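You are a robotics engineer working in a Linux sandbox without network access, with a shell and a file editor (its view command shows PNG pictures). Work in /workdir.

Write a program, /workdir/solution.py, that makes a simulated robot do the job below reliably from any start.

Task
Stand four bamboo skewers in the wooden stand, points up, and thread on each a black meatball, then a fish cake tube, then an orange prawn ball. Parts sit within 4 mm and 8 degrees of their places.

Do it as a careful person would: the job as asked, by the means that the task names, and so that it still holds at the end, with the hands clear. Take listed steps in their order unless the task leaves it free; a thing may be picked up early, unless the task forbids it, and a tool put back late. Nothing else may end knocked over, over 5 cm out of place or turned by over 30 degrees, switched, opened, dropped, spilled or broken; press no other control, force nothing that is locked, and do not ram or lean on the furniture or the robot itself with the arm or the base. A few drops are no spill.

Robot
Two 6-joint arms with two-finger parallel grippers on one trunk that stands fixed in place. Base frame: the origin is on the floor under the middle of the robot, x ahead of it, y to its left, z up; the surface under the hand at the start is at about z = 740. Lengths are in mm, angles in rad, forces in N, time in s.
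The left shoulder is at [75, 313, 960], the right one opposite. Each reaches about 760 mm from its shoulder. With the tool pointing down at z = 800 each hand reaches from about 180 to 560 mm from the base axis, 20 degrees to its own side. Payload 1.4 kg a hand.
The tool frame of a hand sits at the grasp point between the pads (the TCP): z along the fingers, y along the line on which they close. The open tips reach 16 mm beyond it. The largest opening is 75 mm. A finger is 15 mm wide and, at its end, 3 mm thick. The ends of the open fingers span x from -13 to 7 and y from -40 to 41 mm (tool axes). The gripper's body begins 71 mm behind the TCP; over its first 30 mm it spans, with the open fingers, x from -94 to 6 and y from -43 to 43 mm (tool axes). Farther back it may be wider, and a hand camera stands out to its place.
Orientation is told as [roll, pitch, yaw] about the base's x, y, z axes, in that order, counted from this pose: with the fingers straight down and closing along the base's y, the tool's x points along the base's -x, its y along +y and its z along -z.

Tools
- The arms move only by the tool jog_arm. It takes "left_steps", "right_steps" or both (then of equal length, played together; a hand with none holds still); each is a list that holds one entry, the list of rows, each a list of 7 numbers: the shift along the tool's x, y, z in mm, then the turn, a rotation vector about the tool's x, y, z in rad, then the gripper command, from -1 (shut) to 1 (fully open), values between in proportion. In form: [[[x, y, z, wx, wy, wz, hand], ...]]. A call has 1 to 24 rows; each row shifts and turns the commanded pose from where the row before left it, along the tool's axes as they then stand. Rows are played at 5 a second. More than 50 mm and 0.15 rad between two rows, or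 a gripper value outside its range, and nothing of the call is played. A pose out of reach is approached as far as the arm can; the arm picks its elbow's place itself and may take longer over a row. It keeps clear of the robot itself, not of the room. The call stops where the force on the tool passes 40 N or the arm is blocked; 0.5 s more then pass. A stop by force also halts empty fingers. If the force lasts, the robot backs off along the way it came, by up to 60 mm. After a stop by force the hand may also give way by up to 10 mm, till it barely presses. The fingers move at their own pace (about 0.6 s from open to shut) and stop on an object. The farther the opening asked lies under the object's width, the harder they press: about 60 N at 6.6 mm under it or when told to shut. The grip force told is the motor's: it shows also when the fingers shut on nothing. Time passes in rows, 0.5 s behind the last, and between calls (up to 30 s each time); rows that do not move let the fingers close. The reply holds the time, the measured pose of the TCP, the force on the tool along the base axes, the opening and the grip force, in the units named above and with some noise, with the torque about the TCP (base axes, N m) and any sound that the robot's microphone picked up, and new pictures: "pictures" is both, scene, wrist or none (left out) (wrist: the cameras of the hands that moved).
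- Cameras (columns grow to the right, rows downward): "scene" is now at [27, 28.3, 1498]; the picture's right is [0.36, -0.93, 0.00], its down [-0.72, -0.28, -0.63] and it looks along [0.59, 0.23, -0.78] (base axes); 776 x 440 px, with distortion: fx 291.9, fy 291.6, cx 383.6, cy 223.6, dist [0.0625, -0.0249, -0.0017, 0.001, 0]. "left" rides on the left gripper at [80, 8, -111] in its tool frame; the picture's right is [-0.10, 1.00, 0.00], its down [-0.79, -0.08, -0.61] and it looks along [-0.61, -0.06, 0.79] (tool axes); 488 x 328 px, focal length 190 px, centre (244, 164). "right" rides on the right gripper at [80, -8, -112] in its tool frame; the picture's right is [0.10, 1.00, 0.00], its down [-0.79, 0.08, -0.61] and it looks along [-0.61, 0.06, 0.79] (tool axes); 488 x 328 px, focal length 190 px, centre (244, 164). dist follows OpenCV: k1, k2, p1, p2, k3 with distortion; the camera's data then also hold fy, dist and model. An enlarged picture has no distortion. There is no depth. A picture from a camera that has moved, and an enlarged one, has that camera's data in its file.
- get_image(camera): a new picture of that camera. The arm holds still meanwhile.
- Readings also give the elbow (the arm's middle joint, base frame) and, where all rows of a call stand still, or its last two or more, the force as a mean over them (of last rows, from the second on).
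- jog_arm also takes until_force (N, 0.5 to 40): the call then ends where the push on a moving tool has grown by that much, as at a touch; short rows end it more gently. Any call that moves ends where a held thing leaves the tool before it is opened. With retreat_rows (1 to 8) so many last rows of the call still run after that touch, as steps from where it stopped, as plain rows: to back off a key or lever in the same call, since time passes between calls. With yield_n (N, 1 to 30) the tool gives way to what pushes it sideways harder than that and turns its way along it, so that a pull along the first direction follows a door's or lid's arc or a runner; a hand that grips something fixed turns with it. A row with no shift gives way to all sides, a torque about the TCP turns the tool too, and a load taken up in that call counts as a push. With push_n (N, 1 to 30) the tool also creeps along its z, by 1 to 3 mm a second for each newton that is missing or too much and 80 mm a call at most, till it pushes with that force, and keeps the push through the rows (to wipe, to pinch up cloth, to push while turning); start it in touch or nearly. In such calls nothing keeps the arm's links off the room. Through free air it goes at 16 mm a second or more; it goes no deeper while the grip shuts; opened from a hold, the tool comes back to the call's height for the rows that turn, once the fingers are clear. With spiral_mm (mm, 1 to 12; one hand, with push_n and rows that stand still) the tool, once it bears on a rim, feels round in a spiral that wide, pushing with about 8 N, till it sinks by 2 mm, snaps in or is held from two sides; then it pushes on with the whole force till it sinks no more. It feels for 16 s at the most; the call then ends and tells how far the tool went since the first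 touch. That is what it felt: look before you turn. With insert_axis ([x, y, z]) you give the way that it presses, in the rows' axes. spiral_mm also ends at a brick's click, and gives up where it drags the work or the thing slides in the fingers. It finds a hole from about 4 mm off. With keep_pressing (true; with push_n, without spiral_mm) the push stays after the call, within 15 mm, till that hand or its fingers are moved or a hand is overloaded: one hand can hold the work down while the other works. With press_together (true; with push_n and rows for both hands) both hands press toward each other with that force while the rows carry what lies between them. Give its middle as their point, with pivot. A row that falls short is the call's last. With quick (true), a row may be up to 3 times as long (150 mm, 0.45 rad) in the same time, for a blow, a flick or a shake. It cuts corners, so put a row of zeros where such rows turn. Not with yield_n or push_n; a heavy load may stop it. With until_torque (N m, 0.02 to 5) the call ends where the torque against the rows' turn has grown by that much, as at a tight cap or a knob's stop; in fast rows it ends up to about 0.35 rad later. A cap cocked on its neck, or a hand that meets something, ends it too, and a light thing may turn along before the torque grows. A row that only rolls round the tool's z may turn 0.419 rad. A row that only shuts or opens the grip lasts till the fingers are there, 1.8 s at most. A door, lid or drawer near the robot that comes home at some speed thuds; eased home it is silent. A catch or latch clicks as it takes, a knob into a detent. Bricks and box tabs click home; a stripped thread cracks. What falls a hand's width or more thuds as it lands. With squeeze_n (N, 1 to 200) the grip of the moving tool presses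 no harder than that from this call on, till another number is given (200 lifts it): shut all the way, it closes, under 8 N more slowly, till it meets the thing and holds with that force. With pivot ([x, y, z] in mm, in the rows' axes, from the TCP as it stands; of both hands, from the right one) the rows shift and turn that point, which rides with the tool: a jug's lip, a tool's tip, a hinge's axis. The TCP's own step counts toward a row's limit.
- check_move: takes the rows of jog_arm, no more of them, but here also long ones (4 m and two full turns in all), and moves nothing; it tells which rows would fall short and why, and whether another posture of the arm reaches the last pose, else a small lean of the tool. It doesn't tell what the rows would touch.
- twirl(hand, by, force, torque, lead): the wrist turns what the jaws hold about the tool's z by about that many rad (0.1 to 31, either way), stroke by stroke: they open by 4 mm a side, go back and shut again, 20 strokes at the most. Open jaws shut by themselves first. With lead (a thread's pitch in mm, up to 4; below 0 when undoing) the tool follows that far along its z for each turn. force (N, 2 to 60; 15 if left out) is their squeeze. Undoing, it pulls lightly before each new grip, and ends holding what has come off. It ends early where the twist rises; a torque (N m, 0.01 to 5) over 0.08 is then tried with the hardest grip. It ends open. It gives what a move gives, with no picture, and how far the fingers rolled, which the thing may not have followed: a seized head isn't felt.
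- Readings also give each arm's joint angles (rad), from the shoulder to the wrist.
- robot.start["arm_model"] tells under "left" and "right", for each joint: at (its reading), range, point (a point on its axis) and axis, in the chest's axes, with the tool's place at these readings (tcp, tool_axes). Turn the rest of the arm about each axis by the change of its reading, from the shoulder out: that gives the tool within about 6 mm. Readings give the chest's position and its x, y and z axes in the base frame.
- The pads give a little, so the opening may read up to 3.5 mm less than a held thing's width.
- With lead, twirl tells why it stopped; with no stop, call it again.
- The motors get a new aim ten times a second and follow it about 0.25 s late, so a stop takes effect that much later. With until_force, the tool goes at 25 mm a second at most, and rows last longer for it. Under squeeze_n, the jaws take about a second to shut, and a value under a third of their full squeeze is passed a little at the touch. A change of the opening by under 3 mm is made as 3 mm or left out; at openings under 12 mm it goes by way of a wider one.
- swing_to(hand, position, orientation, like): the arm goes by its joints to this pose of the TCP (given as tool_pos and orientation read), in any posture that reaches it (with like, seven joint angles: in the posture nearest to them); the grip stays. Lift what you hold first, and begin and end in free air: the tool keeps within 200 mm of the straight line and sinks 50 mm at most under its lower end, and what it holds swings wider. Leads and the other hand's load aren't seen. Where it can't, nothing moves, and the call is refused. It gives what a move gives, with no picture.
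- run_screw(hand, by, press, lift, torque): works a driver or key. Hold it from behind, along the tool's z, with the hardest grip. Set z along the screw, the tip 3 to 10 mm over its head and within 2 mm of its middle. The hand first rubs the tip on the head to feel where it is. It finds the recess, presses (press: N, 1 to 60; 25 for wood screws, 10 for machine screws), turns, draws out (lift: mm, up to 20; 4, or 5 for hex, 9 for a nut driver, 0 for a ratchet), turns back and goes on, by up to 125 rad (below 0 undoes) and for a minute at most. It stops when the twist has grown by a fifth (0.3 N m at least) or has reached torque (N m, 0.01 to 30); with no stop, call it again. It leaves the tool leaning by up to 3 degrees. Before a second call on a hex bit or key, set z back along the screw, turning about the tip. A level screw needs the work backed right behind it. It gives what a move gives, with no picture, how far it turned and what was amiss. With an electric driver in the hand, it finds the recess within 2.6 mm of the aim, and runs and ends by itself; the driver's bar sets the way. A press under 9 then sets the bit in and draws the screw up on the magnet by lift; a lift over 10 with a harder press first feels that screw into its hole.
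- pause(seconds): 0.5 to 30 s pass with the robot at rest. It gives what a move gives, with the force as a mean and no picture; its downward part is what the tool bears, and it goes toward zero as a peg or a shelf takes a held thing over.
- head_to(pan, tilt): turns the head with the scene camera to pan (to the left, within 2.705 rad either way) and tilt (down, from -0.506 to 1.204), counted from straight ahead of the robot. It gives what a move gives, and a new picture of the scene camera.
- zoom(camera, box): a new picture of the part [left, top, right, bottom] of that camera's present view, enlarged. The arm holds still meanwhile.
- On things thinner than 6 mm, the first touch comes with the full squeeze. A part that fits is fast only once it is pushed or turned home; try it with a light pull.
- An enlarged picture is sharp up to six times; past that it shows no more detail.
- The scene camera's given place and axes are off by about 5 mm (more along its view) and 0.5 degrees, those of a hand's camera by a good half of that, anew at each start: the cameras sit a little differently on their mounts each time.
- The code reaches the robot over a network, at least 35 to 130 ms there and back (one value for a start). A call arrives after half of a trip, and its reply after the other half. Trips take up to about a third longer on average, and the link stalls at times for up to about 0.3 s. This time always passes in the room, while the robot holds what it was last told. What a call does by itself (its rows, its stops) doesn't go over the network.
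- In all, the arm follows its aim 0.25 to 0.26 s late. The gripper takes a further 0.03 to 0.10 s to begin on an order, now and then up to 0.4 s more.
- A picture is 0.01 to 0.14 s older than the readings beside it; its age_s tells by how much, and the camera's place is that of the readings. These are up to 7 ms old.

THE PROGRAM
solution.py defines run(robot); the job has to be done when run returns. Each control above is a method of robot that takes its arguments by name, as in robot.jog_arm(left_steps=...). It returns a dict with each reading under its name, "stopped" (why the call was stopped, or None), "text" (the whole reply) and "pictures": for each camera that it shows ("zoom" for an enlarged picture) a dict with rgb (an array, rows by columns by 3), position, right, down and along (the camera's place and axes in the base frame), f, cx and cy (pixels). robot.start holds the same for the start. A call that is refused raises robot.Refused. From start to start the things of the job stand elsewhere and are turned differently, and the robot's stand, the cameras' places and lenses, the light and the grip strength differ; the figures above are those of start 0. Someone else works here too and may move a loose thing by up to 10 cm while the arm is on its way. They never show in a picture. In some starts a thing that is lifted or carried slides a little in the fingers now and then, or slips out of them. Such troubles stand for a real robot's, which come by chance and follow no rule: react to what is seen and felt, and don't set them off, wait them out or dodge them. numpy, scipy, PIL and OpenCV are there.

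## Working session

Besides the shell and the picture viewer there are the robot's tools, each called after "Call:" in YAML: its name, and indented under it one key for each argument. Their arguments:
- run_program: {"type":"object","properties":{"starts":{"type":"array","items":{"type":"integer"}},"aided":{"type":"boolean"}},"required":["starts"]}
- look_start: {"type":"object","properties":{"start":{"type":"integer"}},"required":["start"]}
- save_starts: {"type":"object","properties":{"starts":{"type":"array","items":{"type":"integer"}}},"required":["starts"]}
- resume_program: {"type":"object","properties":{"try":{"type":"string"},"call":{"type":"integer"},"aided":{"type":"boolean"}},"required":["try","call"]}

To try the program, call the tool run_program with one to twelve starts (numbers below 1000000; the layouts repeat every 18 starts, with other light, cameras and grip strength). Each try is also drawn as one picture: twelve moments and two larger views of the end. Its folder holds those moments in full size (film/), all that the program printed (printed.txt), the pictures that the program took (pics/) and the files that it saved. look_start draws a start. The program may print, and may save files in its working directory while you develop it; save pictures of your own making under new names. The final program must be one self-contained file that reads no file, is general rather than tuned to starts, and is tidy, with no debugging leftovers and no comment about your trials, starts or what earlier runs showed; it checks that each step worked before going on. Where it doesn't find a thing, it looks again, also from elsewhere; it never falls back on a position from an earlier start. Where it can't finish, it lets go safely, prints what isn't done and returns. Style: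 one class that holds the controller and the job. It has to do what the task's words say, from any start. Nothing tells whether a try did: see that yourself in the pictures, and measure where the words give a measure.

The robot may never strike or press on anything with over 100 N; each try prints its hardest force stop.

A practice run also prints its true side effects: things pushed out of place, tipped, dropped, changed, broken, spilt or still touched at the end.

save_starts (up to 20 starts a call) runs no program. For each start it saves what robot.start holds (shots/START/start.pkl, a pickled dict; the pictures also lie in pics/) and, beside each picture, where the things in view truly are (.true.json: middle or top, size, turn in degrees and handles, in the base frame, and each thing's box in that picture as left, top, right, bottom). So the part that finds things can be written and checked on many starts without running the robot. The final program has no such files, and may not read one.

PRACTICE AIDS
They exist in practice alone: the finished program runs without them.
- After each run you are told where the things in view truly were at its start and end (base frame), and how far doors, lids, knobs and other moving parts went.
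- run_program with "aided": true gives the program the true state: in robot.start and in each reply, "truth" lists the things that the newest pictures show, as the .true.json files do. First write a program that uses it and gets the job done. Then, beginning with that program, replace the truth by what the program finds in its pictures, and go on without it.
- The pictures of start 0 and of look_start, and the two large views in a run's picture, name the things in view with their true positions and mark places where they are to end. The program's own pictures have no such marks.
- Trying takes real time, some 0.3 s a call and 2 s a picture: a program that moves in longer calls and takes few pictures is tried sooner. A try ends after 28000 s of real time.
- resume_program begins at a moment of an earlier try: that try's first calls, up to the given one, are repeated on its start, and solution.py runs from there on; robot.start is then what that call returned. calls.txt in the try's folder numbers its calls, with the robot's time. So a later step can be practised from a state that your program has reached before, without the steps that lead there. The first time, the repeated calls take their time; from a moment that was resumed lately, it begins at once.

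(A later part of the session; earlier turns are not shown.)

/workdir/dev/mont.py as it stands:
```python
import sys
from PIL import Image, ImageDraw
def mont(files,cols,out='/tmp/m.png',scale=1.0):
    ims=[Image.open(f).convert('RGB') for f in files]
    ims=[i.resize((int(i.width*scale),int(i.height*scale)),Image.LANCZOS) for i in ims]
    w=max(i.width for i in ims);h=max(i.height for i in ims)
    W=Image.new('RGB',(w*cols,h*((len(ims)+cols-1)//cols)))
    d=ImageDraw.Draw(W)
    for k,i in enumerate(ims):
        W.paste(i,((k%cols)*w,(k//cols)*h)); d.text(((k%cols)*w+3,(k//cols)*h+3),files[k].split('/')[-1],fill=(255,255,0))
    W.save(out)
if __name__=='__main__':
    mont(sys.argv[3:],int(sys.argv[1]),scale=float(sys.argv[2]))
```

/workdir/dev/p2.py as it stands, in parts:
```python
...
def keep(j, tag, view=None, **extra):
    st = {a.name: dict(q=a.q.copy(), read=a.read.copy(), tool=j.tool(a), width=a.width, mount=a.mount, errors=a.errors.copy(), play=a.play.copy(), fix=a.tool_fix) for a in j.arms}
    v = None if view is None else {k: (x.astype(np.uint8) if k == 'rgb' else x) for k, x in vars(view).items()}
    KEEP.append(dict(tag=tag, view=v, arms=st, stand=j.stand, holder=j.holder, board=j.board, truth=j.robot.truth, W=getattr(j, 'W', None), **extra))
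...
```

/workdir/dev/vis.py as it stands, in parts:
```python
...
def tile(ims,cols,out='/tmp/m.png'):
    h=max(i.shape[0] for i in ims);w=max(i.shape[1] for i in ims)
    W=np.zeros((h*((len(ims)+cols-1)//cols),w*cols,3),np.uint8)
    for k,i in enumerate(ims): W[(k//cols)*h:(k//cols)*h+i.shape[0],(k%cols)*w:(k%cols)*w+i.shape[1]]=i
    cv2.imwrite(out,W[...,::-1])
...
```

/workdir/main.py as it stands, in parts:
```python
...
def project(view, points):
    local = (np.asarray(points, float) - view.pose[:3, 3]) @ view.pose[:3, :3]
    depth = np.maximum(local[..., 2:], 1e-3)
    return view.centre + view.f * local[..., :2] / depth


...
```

Call:
run_program:
  starts: [16]
  aided: true

```text
start 16: the program ran to its end; ended at 441 s after 367 calls; force stops 0; side effects: none; picture: runs/008_start16/film.png
truly, at the start (base frame, mm): bamboo skewer middle [662.0, -220.0, 834.0], turned -90.0 degrees; pierced meatball middle [337.0, 19.0, 753.0], turned -147.0 degrees; fish cake tube middle [555.0, -177.0, 763.0], turned -66.0 degrees; pierced prawn ball middle [440.0, -324.0, 762.0], turned 122.0 degrees; bamboo skewer middle [662.0, -260.0, 834.0], turned -90.0 degrees; pierced meatball middle [341.0, 63.0, 752.0], turned 85.0 degrees; fish cake tube middle [555.0, 297.0, 763.0], turned 42.0 degrees; pierced prawn ball middle [373.0, -233.0, 752.0], turned -170.0 degrees; bamboo skewer middle [662.0, -300.0, 834.0], turned -90.0 degrees; pierced meatball middle [356.0, 141.0, 752.0], turned -178.0 degrees; fish cake tube middle [613.0, -50.0, 763.0], turned -3.0 degrees; pierced prawn ball middle [329.0, -340.0, 753.0], turned 125.0 degrees; bamboo skewer middle [662.0, -340.0, 834.0], turned -90.0 degrees; pierced meatball middle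 [413.0, 246.0, 762.0], turned 77.0 degrees; fish cake tube middle [695.0, 222.0, 763.0], turned 136.0 degrees; pierced prawn ball middle [343.0, -130.0, 752.0], turned 10.0 degrees
truly, at the end (base frame, mm): bamboo skewer middle [477.0, -116.0, 836.0], turned -90.0 degrees; pierced meatball middle [337.0, 19.0, 753.0], turned -147.0 degrees; fish cake tube middle [555.0, -177.0, 763.0], turned -66.0 degrees; pierced prawn ball middle [494.0, 56.0, 801.0], turned 134.0 degrees; bamboo skewer middle [478.0, -65.0, 836.0], turned -90.0 degrees; pierced meatball middle [473.0, 32.0, 824.0], turned 95.0 degrees; fish cake tube middle [470.0, 31.0, 849.0], turned 8.0 degrees; pierced prawn ball middle [480.0, -16.0, 875.0], turned -147.0 degrees; bamboo skewer middle [479.0, -15.0, 836.0], turned -90.0 degrees; pierced meatball middle [479.0, -15.0, 824.0], turned -160.0 degrees; fish cake tube middle [481.0, -16.0, 849.0], turned 59.0 degrees; pierced prawn ball middle [329.0, -340.0, 753.0], turned 125.0 degrees; bamboo skewer middle [473.0, 31.0, 836.0], turned -90.0 degrees; pierced meatball middle [413.0, 246.0, 762.0], turned 77.0 degrees; fish cake tube middle [695.0, 222.0, 763.0], turned 136.0 degrees; pierced prawn ball middle [343.0, -130.0, 752.0], turned 10.0 degrees
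.61 0.67 3.76] [ 0.42 -0.46 -0.23] F [-2.8, -0.1, 1.5] t 388.5 None w 25.2 7.2
      part [ 3.66  0.68 13.83]
down right err [ 4.58  5.49 15.1 ] [ 2.01 -2.26  0.09] F [0.6, -1.2, 4.6] t 390.5 None w 25.2 7.9
      part [ 4.74  5.64 13.42]
down right err [ 1.39 -0.29 -2.34] [ 0.38 -0.5  -0.17] F [1.2, 1.5, 0.2] t 393.6 None w 24.5 7.1
      part [  1.44  -0.28 -20.27]
down right err [ 0.89 -0.41  1.06] [ 0.23 -0.28 -0.08] F [-1.3, -1.8, 2.7] t 395.4 None w 24.5 8.0
      part [  0.91  -0.4  -32.9 ]
      truth prawn ball [2.09 1.39 0.9 ] 54 139.0 [472.0, 36.0, 876.0]
      truth prawn ball [ 17.05  20.96 -70.5 ] 121 134.0 [494.0, 56.0, 801.0]
      truth bamboo [-4.01 -3.99  2.  ] 6 -90.0 [473.0, 31.0, 836.0]
PART prawn ball [ 374.69 -238.7   752.  ] 2.204095706226477 (20, np.float64(11.037452825698665), np.float64(33.65285237248518))
pre right err [-5.01 -1.53 -1.8 ] [-0.57  1.75 -0.04] F [-1.9, -0.4, 3.6] t 405.4 None w 38.4 0.1
   look pre True [-0.47 -0.79  0.06] [ 0.07 -0.05 -0.16]
at right err [-3.12 -0.88 -0.79] [-0.3   1.06 -0.15] F [-3.1, -1.3, 1.7] t 408.3 None w 38.4 0.0
   look at True [-0.8   0.63 -0.53] [-0.02  0.14  0.18]
   settle 0.96 in 1.2s [ 1.16  0.09 -0.55]
shut right err [ 1.07  0.08 -0.64] [-0.33  0.08  0.13] F [-0.3, 1.1, 0.8] t 412.2 None w 24.2 8.0
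      truth prawn ball [0. 0. 0.] 0 -170.0 [373.0, -233.0, 752.0]
lifted right err [-2.48 -0.4  -2.34] [-0.22  0.5  -0.07] F [3.3, 0.4, -2.4] t 414.3 None w 24.2 8.4
hover right err [-0.17 -1.1  -5.5 ] [-0.39  0.77 -0.12] F [-1.6, -1.4, -1.8] t 420.1 None w 24.2 7.6
   look hover True [0.79 0.51 0.04] [0.03 0.06 0.07]
   look obs True [0.02 0.14 0.09] [-0.02 -0.04  0.07]
      truth prawn ball [ 0.46 -0.37  0.5 ] 1 -147.0 [480.0, -16.0, 927.0]
   settle 0.35 in 4.9s [-0.03 -0.09  0.88]
down right err [-0.32 -0.52  1.06] [0.28 0.21 0.1 ] F [7.8, 4.8, 1.4] t 428.5 None w 24.2 7.8
      part [-0.34 -0.49 11.06]
down right err [1.55 0.11 3.28] [ 0.28 -0.26 -0.1 ] F [4.9, 4.2, 1.3] t 430.0 None w 24.2 8.1
      part [1.58 0.14 1.29]
down right err [1.79 0.09 2.17] [ 0.17 -0.34  0.  ] F [5.4, 3.5, 1.3] t 432.0 None w 24.2 7.8
      part [  1.83   0.11 -15.81]
down right err [ 0.55 -0.15 -0.38] [ 0.32 -0.18  0.09] F [7.4, 3.8, 0.6] t 434.1 None w 24.2 8.0
      part [  0.57  -0.11 -34.36]
      truth prawn ball [0.43 0.11 0.36] 1 -147.0 [480.0, -15.0, 874.0]
      truth prawn ball [ 3.   -1.01  3.5 ] 2 -147.0 [480.0, -16.0, 875.0]
      truth bamboo [ 2. -0.  2.] 1 -90.0 [479.0, -15.0, 836.0]
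```

```bash
cd /workdir && sed -n '/tips/p' runs/008_start16/printed.txt; awk '/SKEWER/{f=1} f' runs/008_start16/printed.txt | head -88 | cut -c1-150
```

```text
   tips None
   tips None
   tips [-2.53 -3.04  0.37]
   tips None
   tips None
   tips None
   tips None
   tips None
   tips None
   tips [ 0.57 -1.46 -2.27]
   tips [-0.22 -1.02 -0.99]
   tips None
SKEWER 0 40 1.5999794363796436
pre right err [-0.53  0.86  1.63] [-0.17 -0.52  0.11] F [-6.5, -0.6, 0.2] t 70.7 None w 16.3 0.1
   look skpre True [ 0.96  2.15 -1.  ] [-0.08  0.44 -0.18]
at right err [-0.2  -0.06  2.13] [-0.07 -0.24 -0.14] F [-9.3, -0.1, -1.1] t 73.2 None w 16.3 0.1
   look skat True [ 0.27  0.04 -0.27] [-0.07  0.02 -0.08]
   settle 0.94 in 0.0s [ 0.09 -0.05  1.88]
shut right err [ 1.46 -0.04  2.29] [-0.08  0.13 -0.23] F [-0.1, 0.0, 1.7] t 76.0 None w 2.4 17.7
      truth bamboo [ 0.19 -0.19  0.  ] 0 -90.0 [662.0, -340.0, 834.0]
lifted right err [ 1.19 -0.15 -4.03] [-0.1   0.51 -0.26] F [0.3, 0.4, -1.6] t 78.3 None w 2.4 17.4
hover right err [-0.34  1.54  0.89] [0.48 0.04 0.04] F [2.6, 5.2, 1.0] t 85.0 None w 2.4 16.9
   look skhover True [-0.09  0.85  0.81] [ 0.14 -0.03  0.01]
   look obs True [0.01 0.28 0.19] [-0.01  0.    0.07]
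      truth bamboo [ 0.45 -0.63  0.3 ] 1 -90.0 [477.0, 37.0, 874.0]
   settle 1.58 in 5.8s [-0.73 -1.11 -1.59]
down right err [ 0.56 -0.58 -2.75] [-0.19  0.16 -0.06] F [-2.6, -3.0, 0.8] t 94.0 None w 2.4 17.7
      foot [ 0.3  -0.89 24.24]
down right err [ 0.24 -0.49 -1.08] [ 0.09  0.09 -0.08] F [0.1, 0.5, 1.9] t 95.5 None w 2.4 17.2
      foot [ 0.1  -0.34 13.91]
down right err [ 0.65 -0.48  1.05] [ 0.08 -0.07  0.07] F [-0.6, 1.5, 1.5] t 97.1 None w 2.4 17.6
      foot [ 0.76 -0.33  4.05]
      truth bamboo [ 1. -1.  4.] 1 -90.0 [478.0, 34.0, 838.0]
   look skdone True [ 0.37  0.03 -0.1 ] [-0.05 -0.06  0.02]
      truth bamboo [ 1. -0.  2.] 0 -90.0 [478.0, 35.0, 836.0]
SKEWER 0 40 1.599964150987104
pre right err [-1.88 -1.06  0.48] [ 0.11 -0.15 -0.08] F [-3.4, 0.6, 0.4] t 107.0 None w 15.6 0.1
   look skpre True [ 0.05 -0.26  0.02] [-0.01  0.07 -0.  ]
at right err [ 0.08 -2.02  0.21] [-0.1  -0.12 -0.03] F [-8.0, -0.7, -0.6] t 109.7 None w 15.6 0.1
   look skat True [-0.02 -0.27  0.1 ] [-0.06  0.03 -0.  ]
   settle 0.31 in 1.2s [ 0.04 -0.1   0.63]
shut right err [ 0.03 -0.15  0.43] [ 0.13 -0.13  0.28] F [-6.4, 0.4, 0.4] t 113.5 None w 2.4 17.7
      truth bamboo [ 0.18 -0.19  0.  ] 0 -90.0 [662.0, -300.0, 834.0]
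lifted right err [ 0.76 -0.83  1.31] [-0.09 -0.22  0.01] F [0.8, -0.2, -2.4] t 115.7 None w 2.4 17.6
hover right err [-2.56 -1.04 -1.91] [0.02 0.36 0.16] F [-0.4, -0.8, 1.7] t 121.9 None w 2.4 17.5
   look skhover True [ 0.3  -0.05  0.27] [ 0.03 -0.04 -0.18]
   look obs True [ 0.05  0.1  -0.13] [ 0.   -0.01  0.02]
      truth bamboo [ 0.42 -0.88 -0.21] 0 -90.0 [475.0, -17.0, 870.0]
   settle 0.44 in 5.6s [-0.29 -0.31 -0.36]
down right err [ 0.45 -1.42 -1.78] [-0.12  0.22 -0.44] F [0.4, -0.4, 2.0] t 130.7 None w 2.4 17.5
      foot [ 0.09 -1.66 25.2 ]
down right err [ 0.67 -1.    0.07] [ 0.08 -0.04 -0.11] F [-0.1, -0.5, 2.0] t 132.3 None w 2.4 17.8
      foot [ 0.73 -0.89 15.08]
down right err [ 1.18 -0.94 -0.99] [-0.12  0.03  0.03] F [0.8, -0.5, 2.7] t 133.9 None w 2.4 17.6
      foot [ 1.12 -1.14  2.01]
      truth bamboo [ 1. -1.  2.] 0 -90.0 [478.0, -16.0, 836.0]
   look skdone True [-0.15 -0.06 -0.26] [-0.05 -0.02  0.07]
      truth bamboo [ 1. -1.  2.] 0 -90.0 [478.0, -16.0, 836.0]
SKEWER 5 55 1.5999992556561626
pre right err [ 0.18 -1.38  1.13] [-0.25 -0.29 -0.23] F [-5.2, -0.2, 2.2] t 143.2 None w 15.6 0.1
   look skpre True [-0.27 -0.39  0.43] [ 0.06 -0.02 -0.05]
at right err [ 1.73 -0.63  0.15] [ 0.02 -0.59  0.02] F [-7.1, -1.1, 1.2] t 145.9 None w 15.6 0.0
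   look skat True [-0.02  0.53  0.08] [-0.07  0.07  0.04]
   settle 0.86 in 0.0s [ 1.74 -0.09  0.29]
shut right err [1.89 0.47 0.29] [ 0.09 -0.16 -0.02] F [-1.7, -1.5, 1.6] t 148.6 None w 2.4 18.1
      truth bamboo [ 0.17 -0.19  0.  ] 0 -90.0 [662.0, -260.0, 834.0]
lifted right err [0.49 0.32 1.5 ] [ 0.07 -0.36 -0.03] F [-1.4, 0.2, -2.5] t 150.9 None w 2.4 17.6
hover right err [ 0.46  2.34 -2.44] [-0.29  0.28  0.11] F [-0.1, 1.1, 1.5] t 155.8 None w 2.4 17.8
   look skhover True [ 0.19 -0.28 -0.38] [ 0.01  0.02 -0.05]
   look obs True [-0.08  0.06 -0.06] [0.   0.01 0.01]
      truth bamboo [ 0.55  0.13 -0.03] 0 -90.0 [478.0, -63.0, 869.0]
   settle 0.66 in 3.7s [ 0.36 -0.43  1.65]
down right err [-0.56 -0.08 -1.28] [0.17 0.3  0.18] F [-0.2, 1.5, 2.8] t 162.9 None w 2.4 18.0
      foot [-1.03  0.2  25.7 ]
down right err [-0.42 -0.71 -0.51] [ 0.06 -0.02  0.25] F [-0.6, 0.2, 2.8] t 164.5 None w 2.4 17.8
      foot [-0.38 -0.58 14.49]
down right err [ 0.28 -0.26 -1.48] [-0.02  0.21  0.17] F [-0.4, 0.8, 1.4] t 166.1 None w 2.4 17.5
      foot [-0.06 -0.29  1.5 ]
      truth bamboo [-0. -0.  2.] 0 -90.0 [477.0, -65.0, 836.0]
   look skdone True [-0.15 -0.22  0.14] [-0.03  0.05  0.06]
      truth bamboo [ 1. -0.  2.] 0 -90.0 [478.0, -65.0, 836.0]
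SKEWER 10 35 1.5999992960752352
pre right err [ 2.8  -1.75  3.98] [-0.07 -0.42 -0.22] F [-7.4, -1.1, -0.2] t 174.8 None w 15.6 0.0
   look skpre True [-0.24  0.16  0.08] [-0.05  0.07  0.01]
at right err [ 1.21 -1.71  2.55] [ 0.14 -0.54 -0.14] F [-10.4, -2.6, -0.9] t 177.7 None w 15.6 0.1
   look skat True [ 0.4   0.14 -0.13] [ 0.04  0.03 -0.01]
   settle 0.46 in 3.7s [0.02 0.17 0.5 ]
shut right err [0.8  0.32 3.05] [ 0.21 -0.02 -0.  ] F [-1.5, -0.3, -0.5] t 184.3 None w 2.4 17.2
      truth bamboo [ 0.15 -0.19  0.  ] 0 -90.0 [662.0, -220.0, 834.0]
lifted right err [ 1.17 -1.17  2.6 ] [-0.05 -0.41  0.13] F [-8.7, -0.5, -1.2] t 186.5 None w 2.4 17.0
hover right err [-1.97  0.1  -2.46] [0.1  0.12 0.12] F [-0.2, 0.8, 2.4] t 191.3 None w 2.4 17.7
   look skhover True [-0.29  0.47 -0.45] [0.06 0.11 0.07]
   look obs True [-0.12  0.07  0.01] [0.   0.01 0.02]
      truth bamboo [ 0.39 -0.63  0.02] 1 -90.0 [475.0, -115.0, 869.0]
   settle 0.54 in 2.3s [-0.15 -0.34 -1.35]
down right err [-0.16  0.1  -0.93] [ 0.14 -0.09  0.03] F [-1.0, 0.9, 1.8] t 196.7 None w 2.4 17.6
      foot [-0.01  0.34 26.08]
down right err [ 0.5   0.23 -0.13] [-0.03  0.18  0.01] F [-0.2, -1.0, 3.0] t 198.1 None w 2.4 17.2
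      foot [ 0.19  0.18 14.85]
down right err [ 0.09 -0.1   1.25] [-0.02  0.13  0.1 ] F [0.0, -0.1, 2.5] t 199.5 None w 2.4 17.7
```

View /workdir/runs/008_start16/film.png

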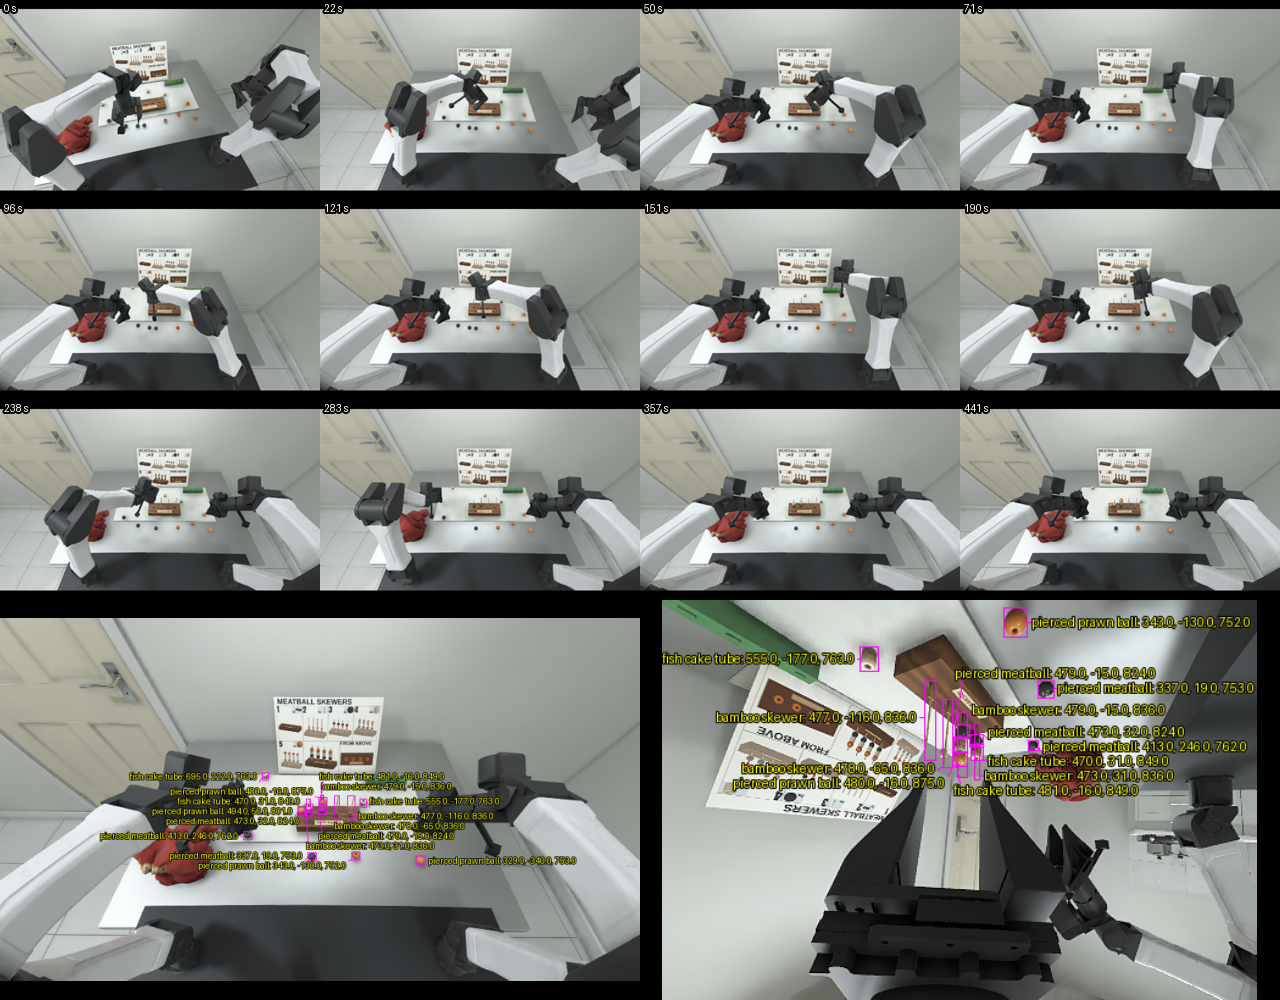

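```bash
cd /workdir && awk '/PART/{f=1} f' runs/008_start16/printed.txt | grep -v "look obs" | sed 's/np.float64//g' | head -128 | cut -c1-130
```

```text
PART meatball [343.4   57.38 752.  ] 2.469759860157795 (50, (-40.54513090473352), (-32.852347963849915))
pre left err [ 1.94 -2.68 -2.84] [-0.11 -0.09 -0.11] F [-1.6, 3.9, 3.7] t 213.4 None w 38.9 0.2
   look pre True [-0.83  0.35  0.95] [-0.2   0.02  0.03]
at left err [ 0.66 -1.08 -0.54] [-0.08 -0.08  0.01] F [-1.5, 1.9, 2.7] t 216.1 None w 38.9 0.1
   look at False [ 0.11 -0.1   0.01] [-0. -0.  0.]
   settle 0.75 in 4.2s [-0.86  0.39  0.45]
shut left err [-0.62  0.28  0.64] [-0.75 -0.64 -0.05] F [-0.3, -0.1, 1.0] t 222.8 None w 22.6 13.5
      truth meatball [0. 1. 0.] 0 86.0 [341.0, 64.0, 752.0]
lifted left err [-1.63  1.92 -2.98] [ 0.07 -0.02 -0.02] F [2.4, -2.5, -3.9] t 224.7 None w 20.6 5.4
hover left err [-0.71  1.28 -0.64] [0.31 0.46 0.18] F [1.4, 0.3, 2.7] t 229.6 None w 20.6 5.6
   look hover True [ 0.37 -0.19 -0.55] [ 0.06  0.03 -0.1 ]
      truth meatball [-1.61  0.88  0.37] 2 93.0 [477.0, 37.0, 931.0]
   settle 0.42 in 2.2s [-0.16  0.06  1.04]
down left err [-0.2   0.43 -0.39] [-0.08  0.21  0.05] F [0.4, 0.1, 2.0] t 234.9 None w 20.6 5.5
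      part [-0.21  0.43  9.59]
down left err [0.85 0.92 0.34] [-0.08 -0.24  0.25] F [-0.9, -0.1, 1.7] t 236.3 None w 20.6 5.7
      part [ 0.89  0.93 -1.63]
down left err [ 0.96  0.94 -0.48] [ 0.18 -0.07  0.02] F [-2.6, 1.2, 1.2] t 238.1 None w 20.6 5.6
      part [  0.97   0.96 -18.48]
down left err [ 0.3   1.33 -0.92] [0.18 0.07 0.18] F [-0.1, 1.1, 2.3] t 240.0 None w 20.6 5.4
      part [  0.31   1.36 -42.94]
      truth meatball [-1.3   0.64 -0.06] 1 93.0 [478.0, 37.0, 865.0]
      truth meatball [-3.    0.01  3.5 ] 3 93.0 [474.0, 35.0, 824.0]
      truth bamboo [-4.    0.01  2.  ] 3 -90.0 [473.0, 35.0, 836.0]
PART meatball [358.59 135.34 752.  ] 2.462150177870957 (50, (-28.851598808618505), (-13.422425066576974))
pre left err [ 0.73  1.26 -2.09] [0.03 0.24 0.26] F [-0.3, -1.7, 2.2] t 247.9 None w 38.6 0.0
   look pre True [0.93 0.3  0.35] [-0.16  0.    0.11]
at left err [2.47 0.7  4.06] [-0.36 -0.48  0.31] F [-1.5, 0.9, 4.2] t 250.5 None w 38.6 0.0
   look at True [ 0.04  0.18 -0.62] [ 0.09 -0.    0.  ]
   settle 0.69 in 1.2s [ 0.64 -0.54 -0.37]
shut left err [ 1.17 -1.59 -1.02] [-0.18 -0.21 -0.38] F [1.3, 1.0, 2.7] t 254.3 None w 21.8 14.1
      truth meatball [-0. -2.  1.] 0 -176.0 [356.0, 139.0, 753.0]
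lifted left err [-0.47 -0.32  1.24] [-0.25 -0.2  -0.09] F [4.5, -2.5, -5.4] t 256.4 None w 20.4 6.0
hover left err [-0.44  0.52  0.93] [-0.06  0.2   0.1 ] F [0.5, 0.1, 2.2] t 261.3 None w 20.4 5.2
   look hover True [ 0.28  0.34 -0.11] [ 0.04  0.03 -0.06]
      truth meatball [ 0.18 -0.86 -0.79] 1 -160.0 [479.0, -17.0, 932.0]
   settle 0.65 in 1.4s [-0.29  0.43 -1.63]
down left err [0.35 0.67 0.95] [0.19 0.13 0.3 ] F [0.9, 0.9, 1.7] t 265.9 None w 20.4 6.0
      part [ 0.34  0.7  10.94]
down left err [ 0.63 -0.14  0.81] [0.06 0.15 0.14] F [-0.2, 0.7, 2.0] t 267.5 None w 20.4 5.8
      part [ 0.63 -0.12 -1.21]
down left err [-0.32  1.49 -1.82] [0.12 0.07 0.21] F [-1.3, 1.1, 1.3] t 269.5 None w 20.4 5.5
      part [ -0.32   1.51 -19.83]
down left err [ 0.14  1.04 -1.77] [-0.13 -0.21  0.09] F [0.4, -0.2, 2.3] t 271.4 None w 20.4 5.9
      part [  0.15   1.04 -43.75]
      truth meatball [-0.16 -2.04 -0.25] 0 -160.0 [479.0, -18.0, 864.0]
      truth meatball [ 1.  -0.   3.5] 0 -160.0 [478.0, -15.0, 824.0]
      truth bamboo [ 1. -0.  2.] 0 -90.0 [478.0, -15.0, 836.0]
   look watch True [ 0.19  0.03 -0.08] [-0.   -0.05  0.04]
PART fish cake tube [557.97 290.86 763.  ] 3.1999903909230167 (50, (-1.0397968988872375), (-32.852347963849915))
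pre left err [ 0.53 -1.56  1.13] [ 0.25 -0.3   0.17] F [0.2, -0.7, 2.8] t 283.2 None w 39.4 0.0
   look pre True [-0.5  -0.45 -0.72] [-0.24  0.1   0.01]
at left err [ 0.18 -0.81 -0.27] [-0.07 -0.17 -0.08] F [-4.2, -0.9, 1.9] t 285.9 None w 39.4 0.0
   look at True [-0.12  0.01 -0.22] [-0.04  0.03  0.08]
   settle 1.23 in 5.0s [0.26 0.49 0.33]
shut left err [0.47 0.45 0.55] [0.27 0.39 0.17] F [1.6, -0.7, 0.0] t 294.0 None w 18.5 4.5
      truth fish cake tube [-0. -1.  0.] 0 40.0 [555.0, 296.0, 763.0]
lifted left err [-2.82  0.14 -0.54] [0.29 0.46 0.09] F [4.2, -0.6, -3.5] t 295.8 None w 18.2 4.1
hover left err [-0.29  0.42 -0.19] [ 0.13  0.19 -0.09] F [-0.2, 1.0, 2.2] t 301.0 None w 18.2 3.8
   look hover True [ 0.37  0.09 -0.42] [ 0.05 -0.02  0.  ]
      truth fish cake tube [-0.06  0.58 -0.28] 0 6.0 [469.0, 36.0, 931.0]
   settle 0.55 in 0.0s [0.06 0.42 1.28]
down left err [1.2  0.45 0.22] [0.22 0.09 0.09] F [0.1, -0.2, 2.4] t 304.3 None w 18.2 3.9
      part [ 1.2   0.47 10.2 ]
down left err [ 0.07  1.39 -0.03] [0.22 0.08 0.16] F [1.1, -1.1, 2.1] t 305.9 None w 18.2 4.1
      part [ 0.07  1.42 -2.06]
down left err [ 0.77  0.66 -0.17] [-0.06 -0.03  0.2 ] F [0.1, 0.6, 1.6] t 307.7 None w 18.2 4.1
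      part [  0.78   0.67 -18.17]
down left err [0.49 0.44 0.99] [0.05 0.05 0.09] F [0.2, 0.3, 2.3] t 309.6 None w 18.2 3.6
      part [  0.5    0.45 -41.01]
      truth fish cake tube [ 0.5  -0.45  0.01] 1 6.0 [470.0, 35.0, 867.0]
      truth fish cake tube [-8.    0.02  3.  ] 4 6.0 [469.0, 35.0, 849.0]
      truth bamboo [-4.    0.01  2.  ] 4 -90.0 [473.0, 35.0, 836.0]
PART fish cake tube [615.13 -56.28 763.  ] 3.1777317188421614 (50, (-68.68013948598343), (-13.422425066576974))
pre left err [ 4.6  -0.66  6.59] [-0.4  -1.22  0.44] F [-6.9, 2.3, 0.7] t 317.9 None w 39.4 0.0
   look pre True [ 0.12 -0.43  0.28] [-0.08 -0.11 -0.07]
at left err [2.65 2.75 2.01] [-0.43 -0.73 -0.03] F [-8.4, 4.5, 1.3] t 320.7 None w 39.4 0.0
   look at True [-0.12 -0.56  0.25] [ 0.02 -0.12  0.06]
   settle 3.72 in 6.1s [-2.14  1.43 -1.86]
shut left err [-1.75  1.17 -1.89] [-0.63 -0.08 -0.34] F [3.5, -1.0, 0.8] t 330.0 None w 18.0 3.9
      truth fish cake tube [-1.  0.  0.] 0 3.0 [612.0, -50.0, 763.0]
lifted left err [-2.38  0.53 -6.23] [0.21 0.63 0.13] F [5.7, -2.9, -1.1] t 332.1 None w 18.0 3.7
hover left err [-0.73  3.04 -6.3 ] [1.01 0.64 0.35] F [0.2, 1.9, 1.3] t 338.5 None w 18.0 4.0
   look hover True [-0.16  0.27 -0.07] [0.04 0.05 0.01]
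      truth fish cake tube [-0.13 -1.35 -0.52] 2 59.0 [478.0, -13.0, 925.0]
   settle 0.62 in 3.5s [-0.28 -0.38 -0.53]
down left err [-0.57  0.97 -4.26] [0.45 0.6  0.13] F [0.1, -0.5, 1.6] t 345.1 None w 18.0 3.6
      part [-0.6   1.01  5.65]
down left err [ 0.55  0.16 -0.6 ] [0.07 0.08 0.02] F [-0.1, -0.2, 1.8] t 346.3 None w 18.0 4.2
      part [ 0.55  0.16 -2.61]
down left err [0.67 0.32 1.02] [-0.04  0.09  0.25] F [0.0, 0.4, 0.8] t 347.9 None w 18.0 4.2
      part [  0.67   0.35 -17.  ]
down left err [1.25 0.15 1.35] [ 0.13 -0.05  0.21] F [0.9, -0.4, 2.4] t 350.1 None w 18.0 4.0
      part [  1.25   0.18 -40.65]
      truth fish cake tube [-0.26 -2.19 -0.35] 1 59.0 [480.0, -17.0, 867.0]
      truth fish cake tube [ 2. -1.  3.] 0 59.0 [479.0, -16.0, 849.0]
      truth bamboo [ 1. -0.  2.] 0 -90.0 [478.0, -15.0, 836.0]
   look watch True [-0.9  -0.14 -0.16] [ 0.05 -0.04  0.02]
PART prawn ball [ 441.47 -329.86  762.  ] 2.9491668605384582 (55, (-4.459682357194198), (26.122849758772958))
pre right err [-1.5  -2.1  -1.09] [-0.06 -0.03 -0.19] F [-6.0, -0.6, 3.7] t 362.4 None w 39.4 0.0
   look pre True [ 1.8  -0.11  0.51] [ 0.01 -0.09 -0.05]
at right err [ 1.04 -2.39  0.27] [-0.27 -0.15 -0.59] F [-2.1, -1.4, 3.5] t 365.1 None w 39.4 0.1
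   look at True [1.23 0.5  0.27] [ 0.1  -0.01  0.13]
   settle 0.51 in 5.3s [-0.07  0.19  0.61]
shut right err [ 0.48 -0.53  0.71] [-0.05 -0.65 -0.22] F [-1.0, -0.2, -0.1] t 372.9 None w 25.2 7.3
      truth prawn ball [-0. -1.  0.] 0 122.0 [440.0, -325.0, 762.0]
lifted right err [ 0.   -0.34 -0.63] [-0.16  0.12  0.21] F [2.5, -2.0, -3.5] t 374.7 None w 25.2 7.0
hover right err [ 1.48 -0.41  4.47] [ 0.21 -0.43 -0.39] F [1.7, -0.4, 3.0] t 381.7 None w 25.2 7.6
   look hover True [1.21 0.02 0.56] [-0.06  0.06  0.02]
      truth prawn ball [1.39 0.44 0.06] 0 152.0 [473.0, 35.0, 937.0]
   settle 0.46 in 3.7s [-0.12  0.19 -1.15]
down right err [3.61 0.67 3.76] [ 0.42 -0.46 -0.23] F [-2.8, -0.1, 1.5] t 388.5 None w 25.2 7.2
      part [ 3.66  0.68 13.83]
down right err [ 4.58  5.49 15.1 ] [ 2.01 -2.26  0.09] F [0.6, -1.2, 4.6] t 390.5 None w 25.2 7.9
      part [ 4.74  5.64 13.42]
down right err [ 1.39 -0.29 -2.34] [ 0.38 -0.5  -0.17] F [1.2, 1.5, 0.2] t 393.6 None w 24.5 7.1
      part [  1.44  -0.28 -20.27]
down right err [ 0.89 -0.41  1.06] [ 0.23 -0.28 -0.08] F [-1.3, -1.8, 2.7] t 395.4 None w 24.5 8.0
      part [  0.91  -0.4  -32.9 ]
      truth prawn ball [2.09 1.39 0.9 ] 54 139.0 [472.0, 36.0, 876.0]
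      truth prawn ball [ 17.05  20.96 -70.5 ] 121 134.0 [494.0, 56.0, 801.0]
      truth bamboo [-4.01 -3.99  2.  ] 6 -90.0 [473.0, 31.0, 836.0]
PART prawn ball [ 374.69 -238.7   752.  ] 2.204095706226477 (20, (11.037452825698665), (33.65285237248518))
pre right err [-5.01 -1.53 -1.8 ] [-0.57  1.75 -0.04] F [-1.9, -0.4, 3.6] t 405.4 None w 38.4 0.1
   look pre True [-0.47 -0.79  0.06] [ 0.07 -0.05 -0.16]
at right err [-3.12 -0.88 -0.79] [-0.3   1.06 -0.15] F [-3.1, -1.3, 1.7] t 408.3 None w 38.4 0.0
   look at True [-0.8   0.63 -0.53] [-0.02  0.14  0.18]
   settle 0.96 in 1.2s [ 1.16  0.09 -0.55]
```

```bash
cd /workdir && cat > dev/kp.py <<'E'
import sys; sys.path.insert(0,'/workdir'); sys.path.insert(0,'/workdir/dev')
from main import *
import pickle,time
from vis import tile
np.set_printoptions(precision=2,suppress=True,linewidth=220)
def load(run): return pickle.load(open(f'/workdir/runs/{run}/keep.pkl','rb'))
def V(k):
    v=Record(**k['view']);v.rgb=v.rgb.astype(np.float32);return v
def up(im,g=0.75): return np.ascontiguousarray(np.clip((im[::-1,::-1]/255.)**g*255,0,255).astype(np.uint8))
E
cat > /tmp/t11.py <<'E'
exec(open('/workdir/dev/kp.py').read())
K=load('008_start16')
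ims=[]
for tag in('prez','atz','shutz','hoverz','obsz'):
    L=[k for k in K if k['tag']==tag]
    ims+=[up(L[i]['view']['rgb']) for i in (0,2,5)]
tile(ims,3)
E
python3 /tmp/t11.py
```

```text
(no output)
```

View /tmp/m.png

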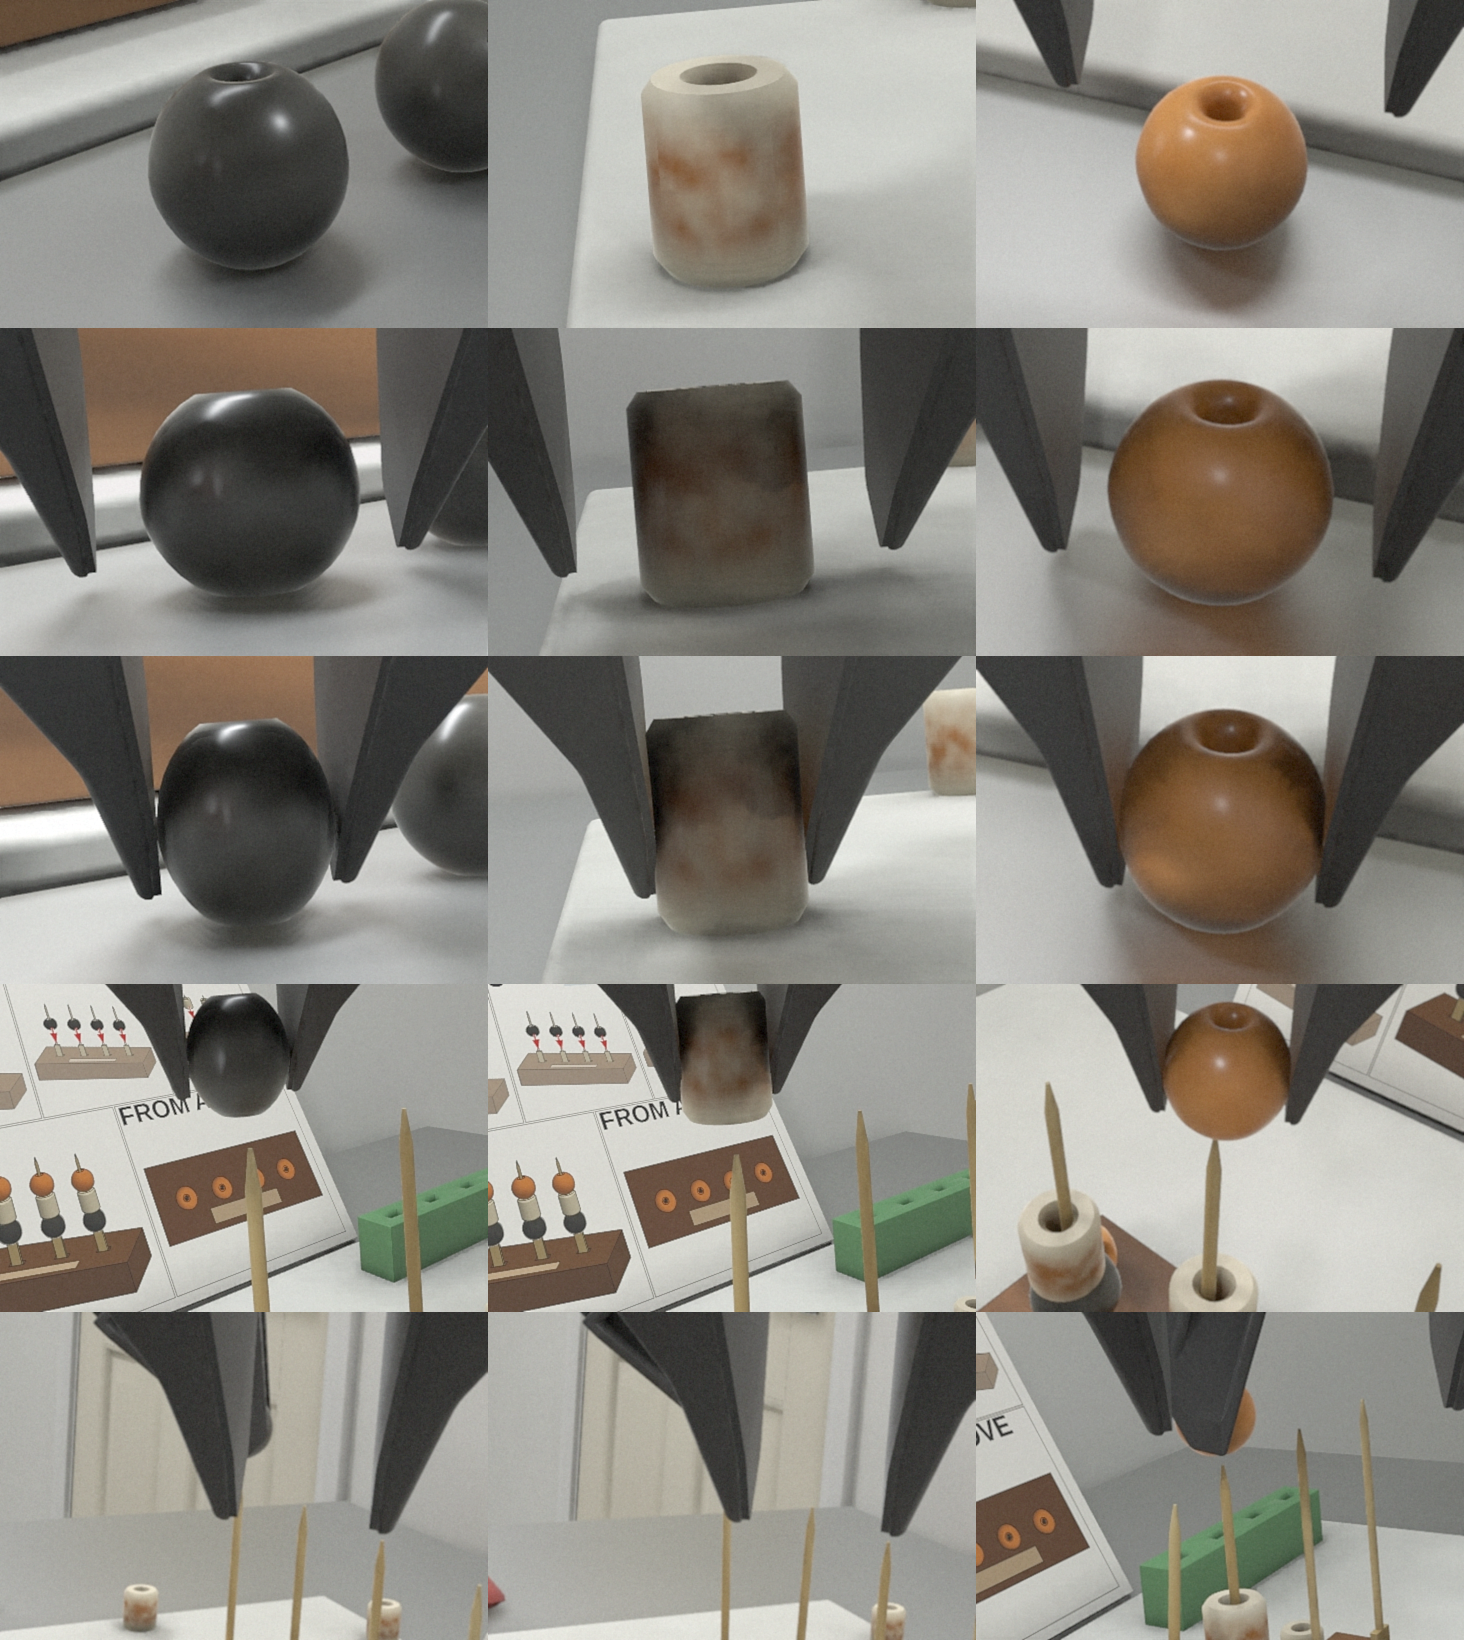

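```bash
cd /workdir && cat > /tmp/t11.py <<'E'
exec(open('/workdir/dev/kp.py').read())
K=load('008_start16')
ims=[]
L=[k for k in K if k['tag']=='doneobs'];ims+=[up(L[i]['view']['rgb']) for i in (1,3,5)]
L=[k for k in K if k['tag']=='onz'];ims+=[up(L[i]['view']['rgb']) for i in (0,2,5)]
for tag in('skprez','skshutz','skhoverz','skobsz','skinz','skdonez'):
    ims+=[up([k for k in K if k['tag']==tag][1]['view']['rgb'])]
tile(ims,3)
E
python3 /tmp/t11.py
```

```text
(no output)
```

View /tmp/m.png

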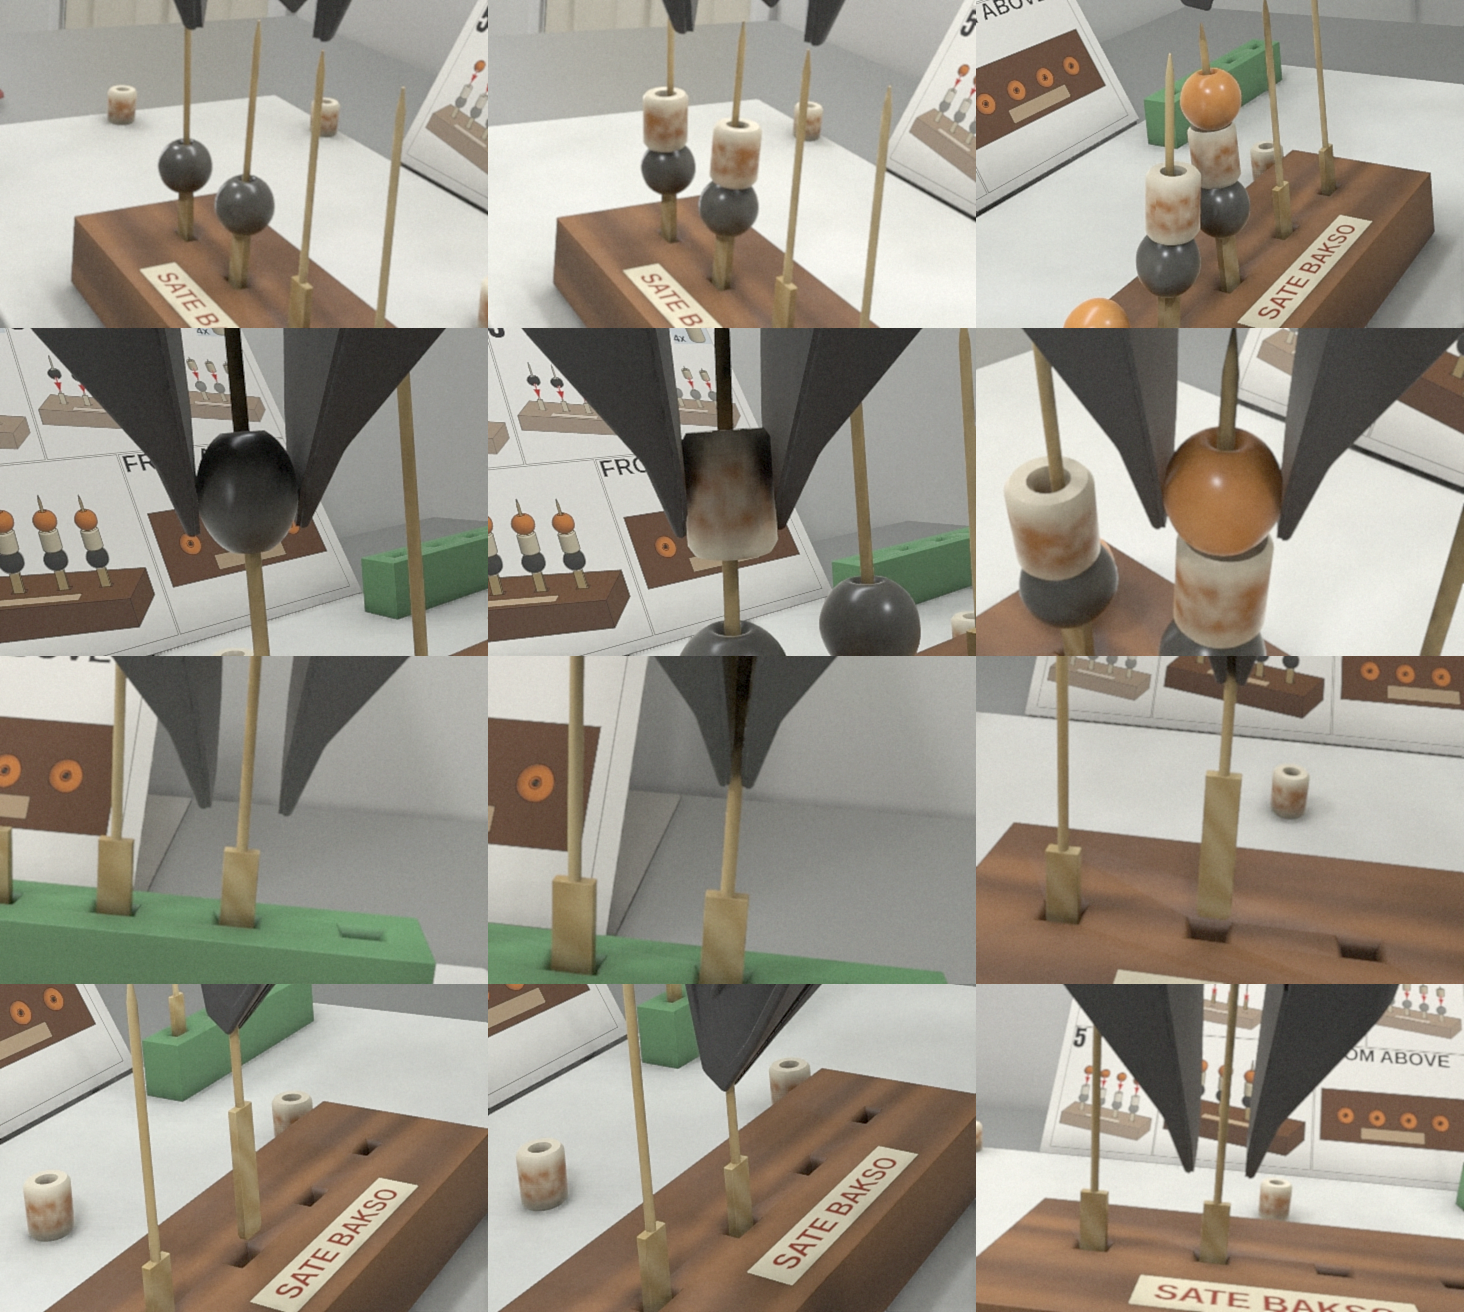

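```bash
cd /workdir && cat > /tmp/t11.py <<'E'
exec(open('/workdir/dev/kp.py').read())
K=load('008_start16')
ims=[]
for k in K:
    if k['tag']=='scenepart':
        v=V(k);c=project(v,k['point']).astype(int);print(v.f,end=' ')
        ims.append(cv2.resize(v.rgb[c[1]-60:c[1]+60,c[0]-60:c[0]+60],None,fx=2,fy=2,interpolation=cv2.INTER_CUBIC).clip(0,255).astype(np.uint8))
tile(ims,6,'/tmp/a.png')
tile([k['view']['rgb'] for k in K if k['tag'] in('sceneskewers','sceneend')],2,'/tmp/b.png')
E
python3 /tmp/t11.py;  python3 dev/mont.py 1 1 /tmp/a.png /tmp/b.png
```

```text
3123.4 3652.2 3574.8 3171.7 3669.8 3359.7 3198.5 3644.7 3368.8 3361.3 3885.7 3187.0 
```

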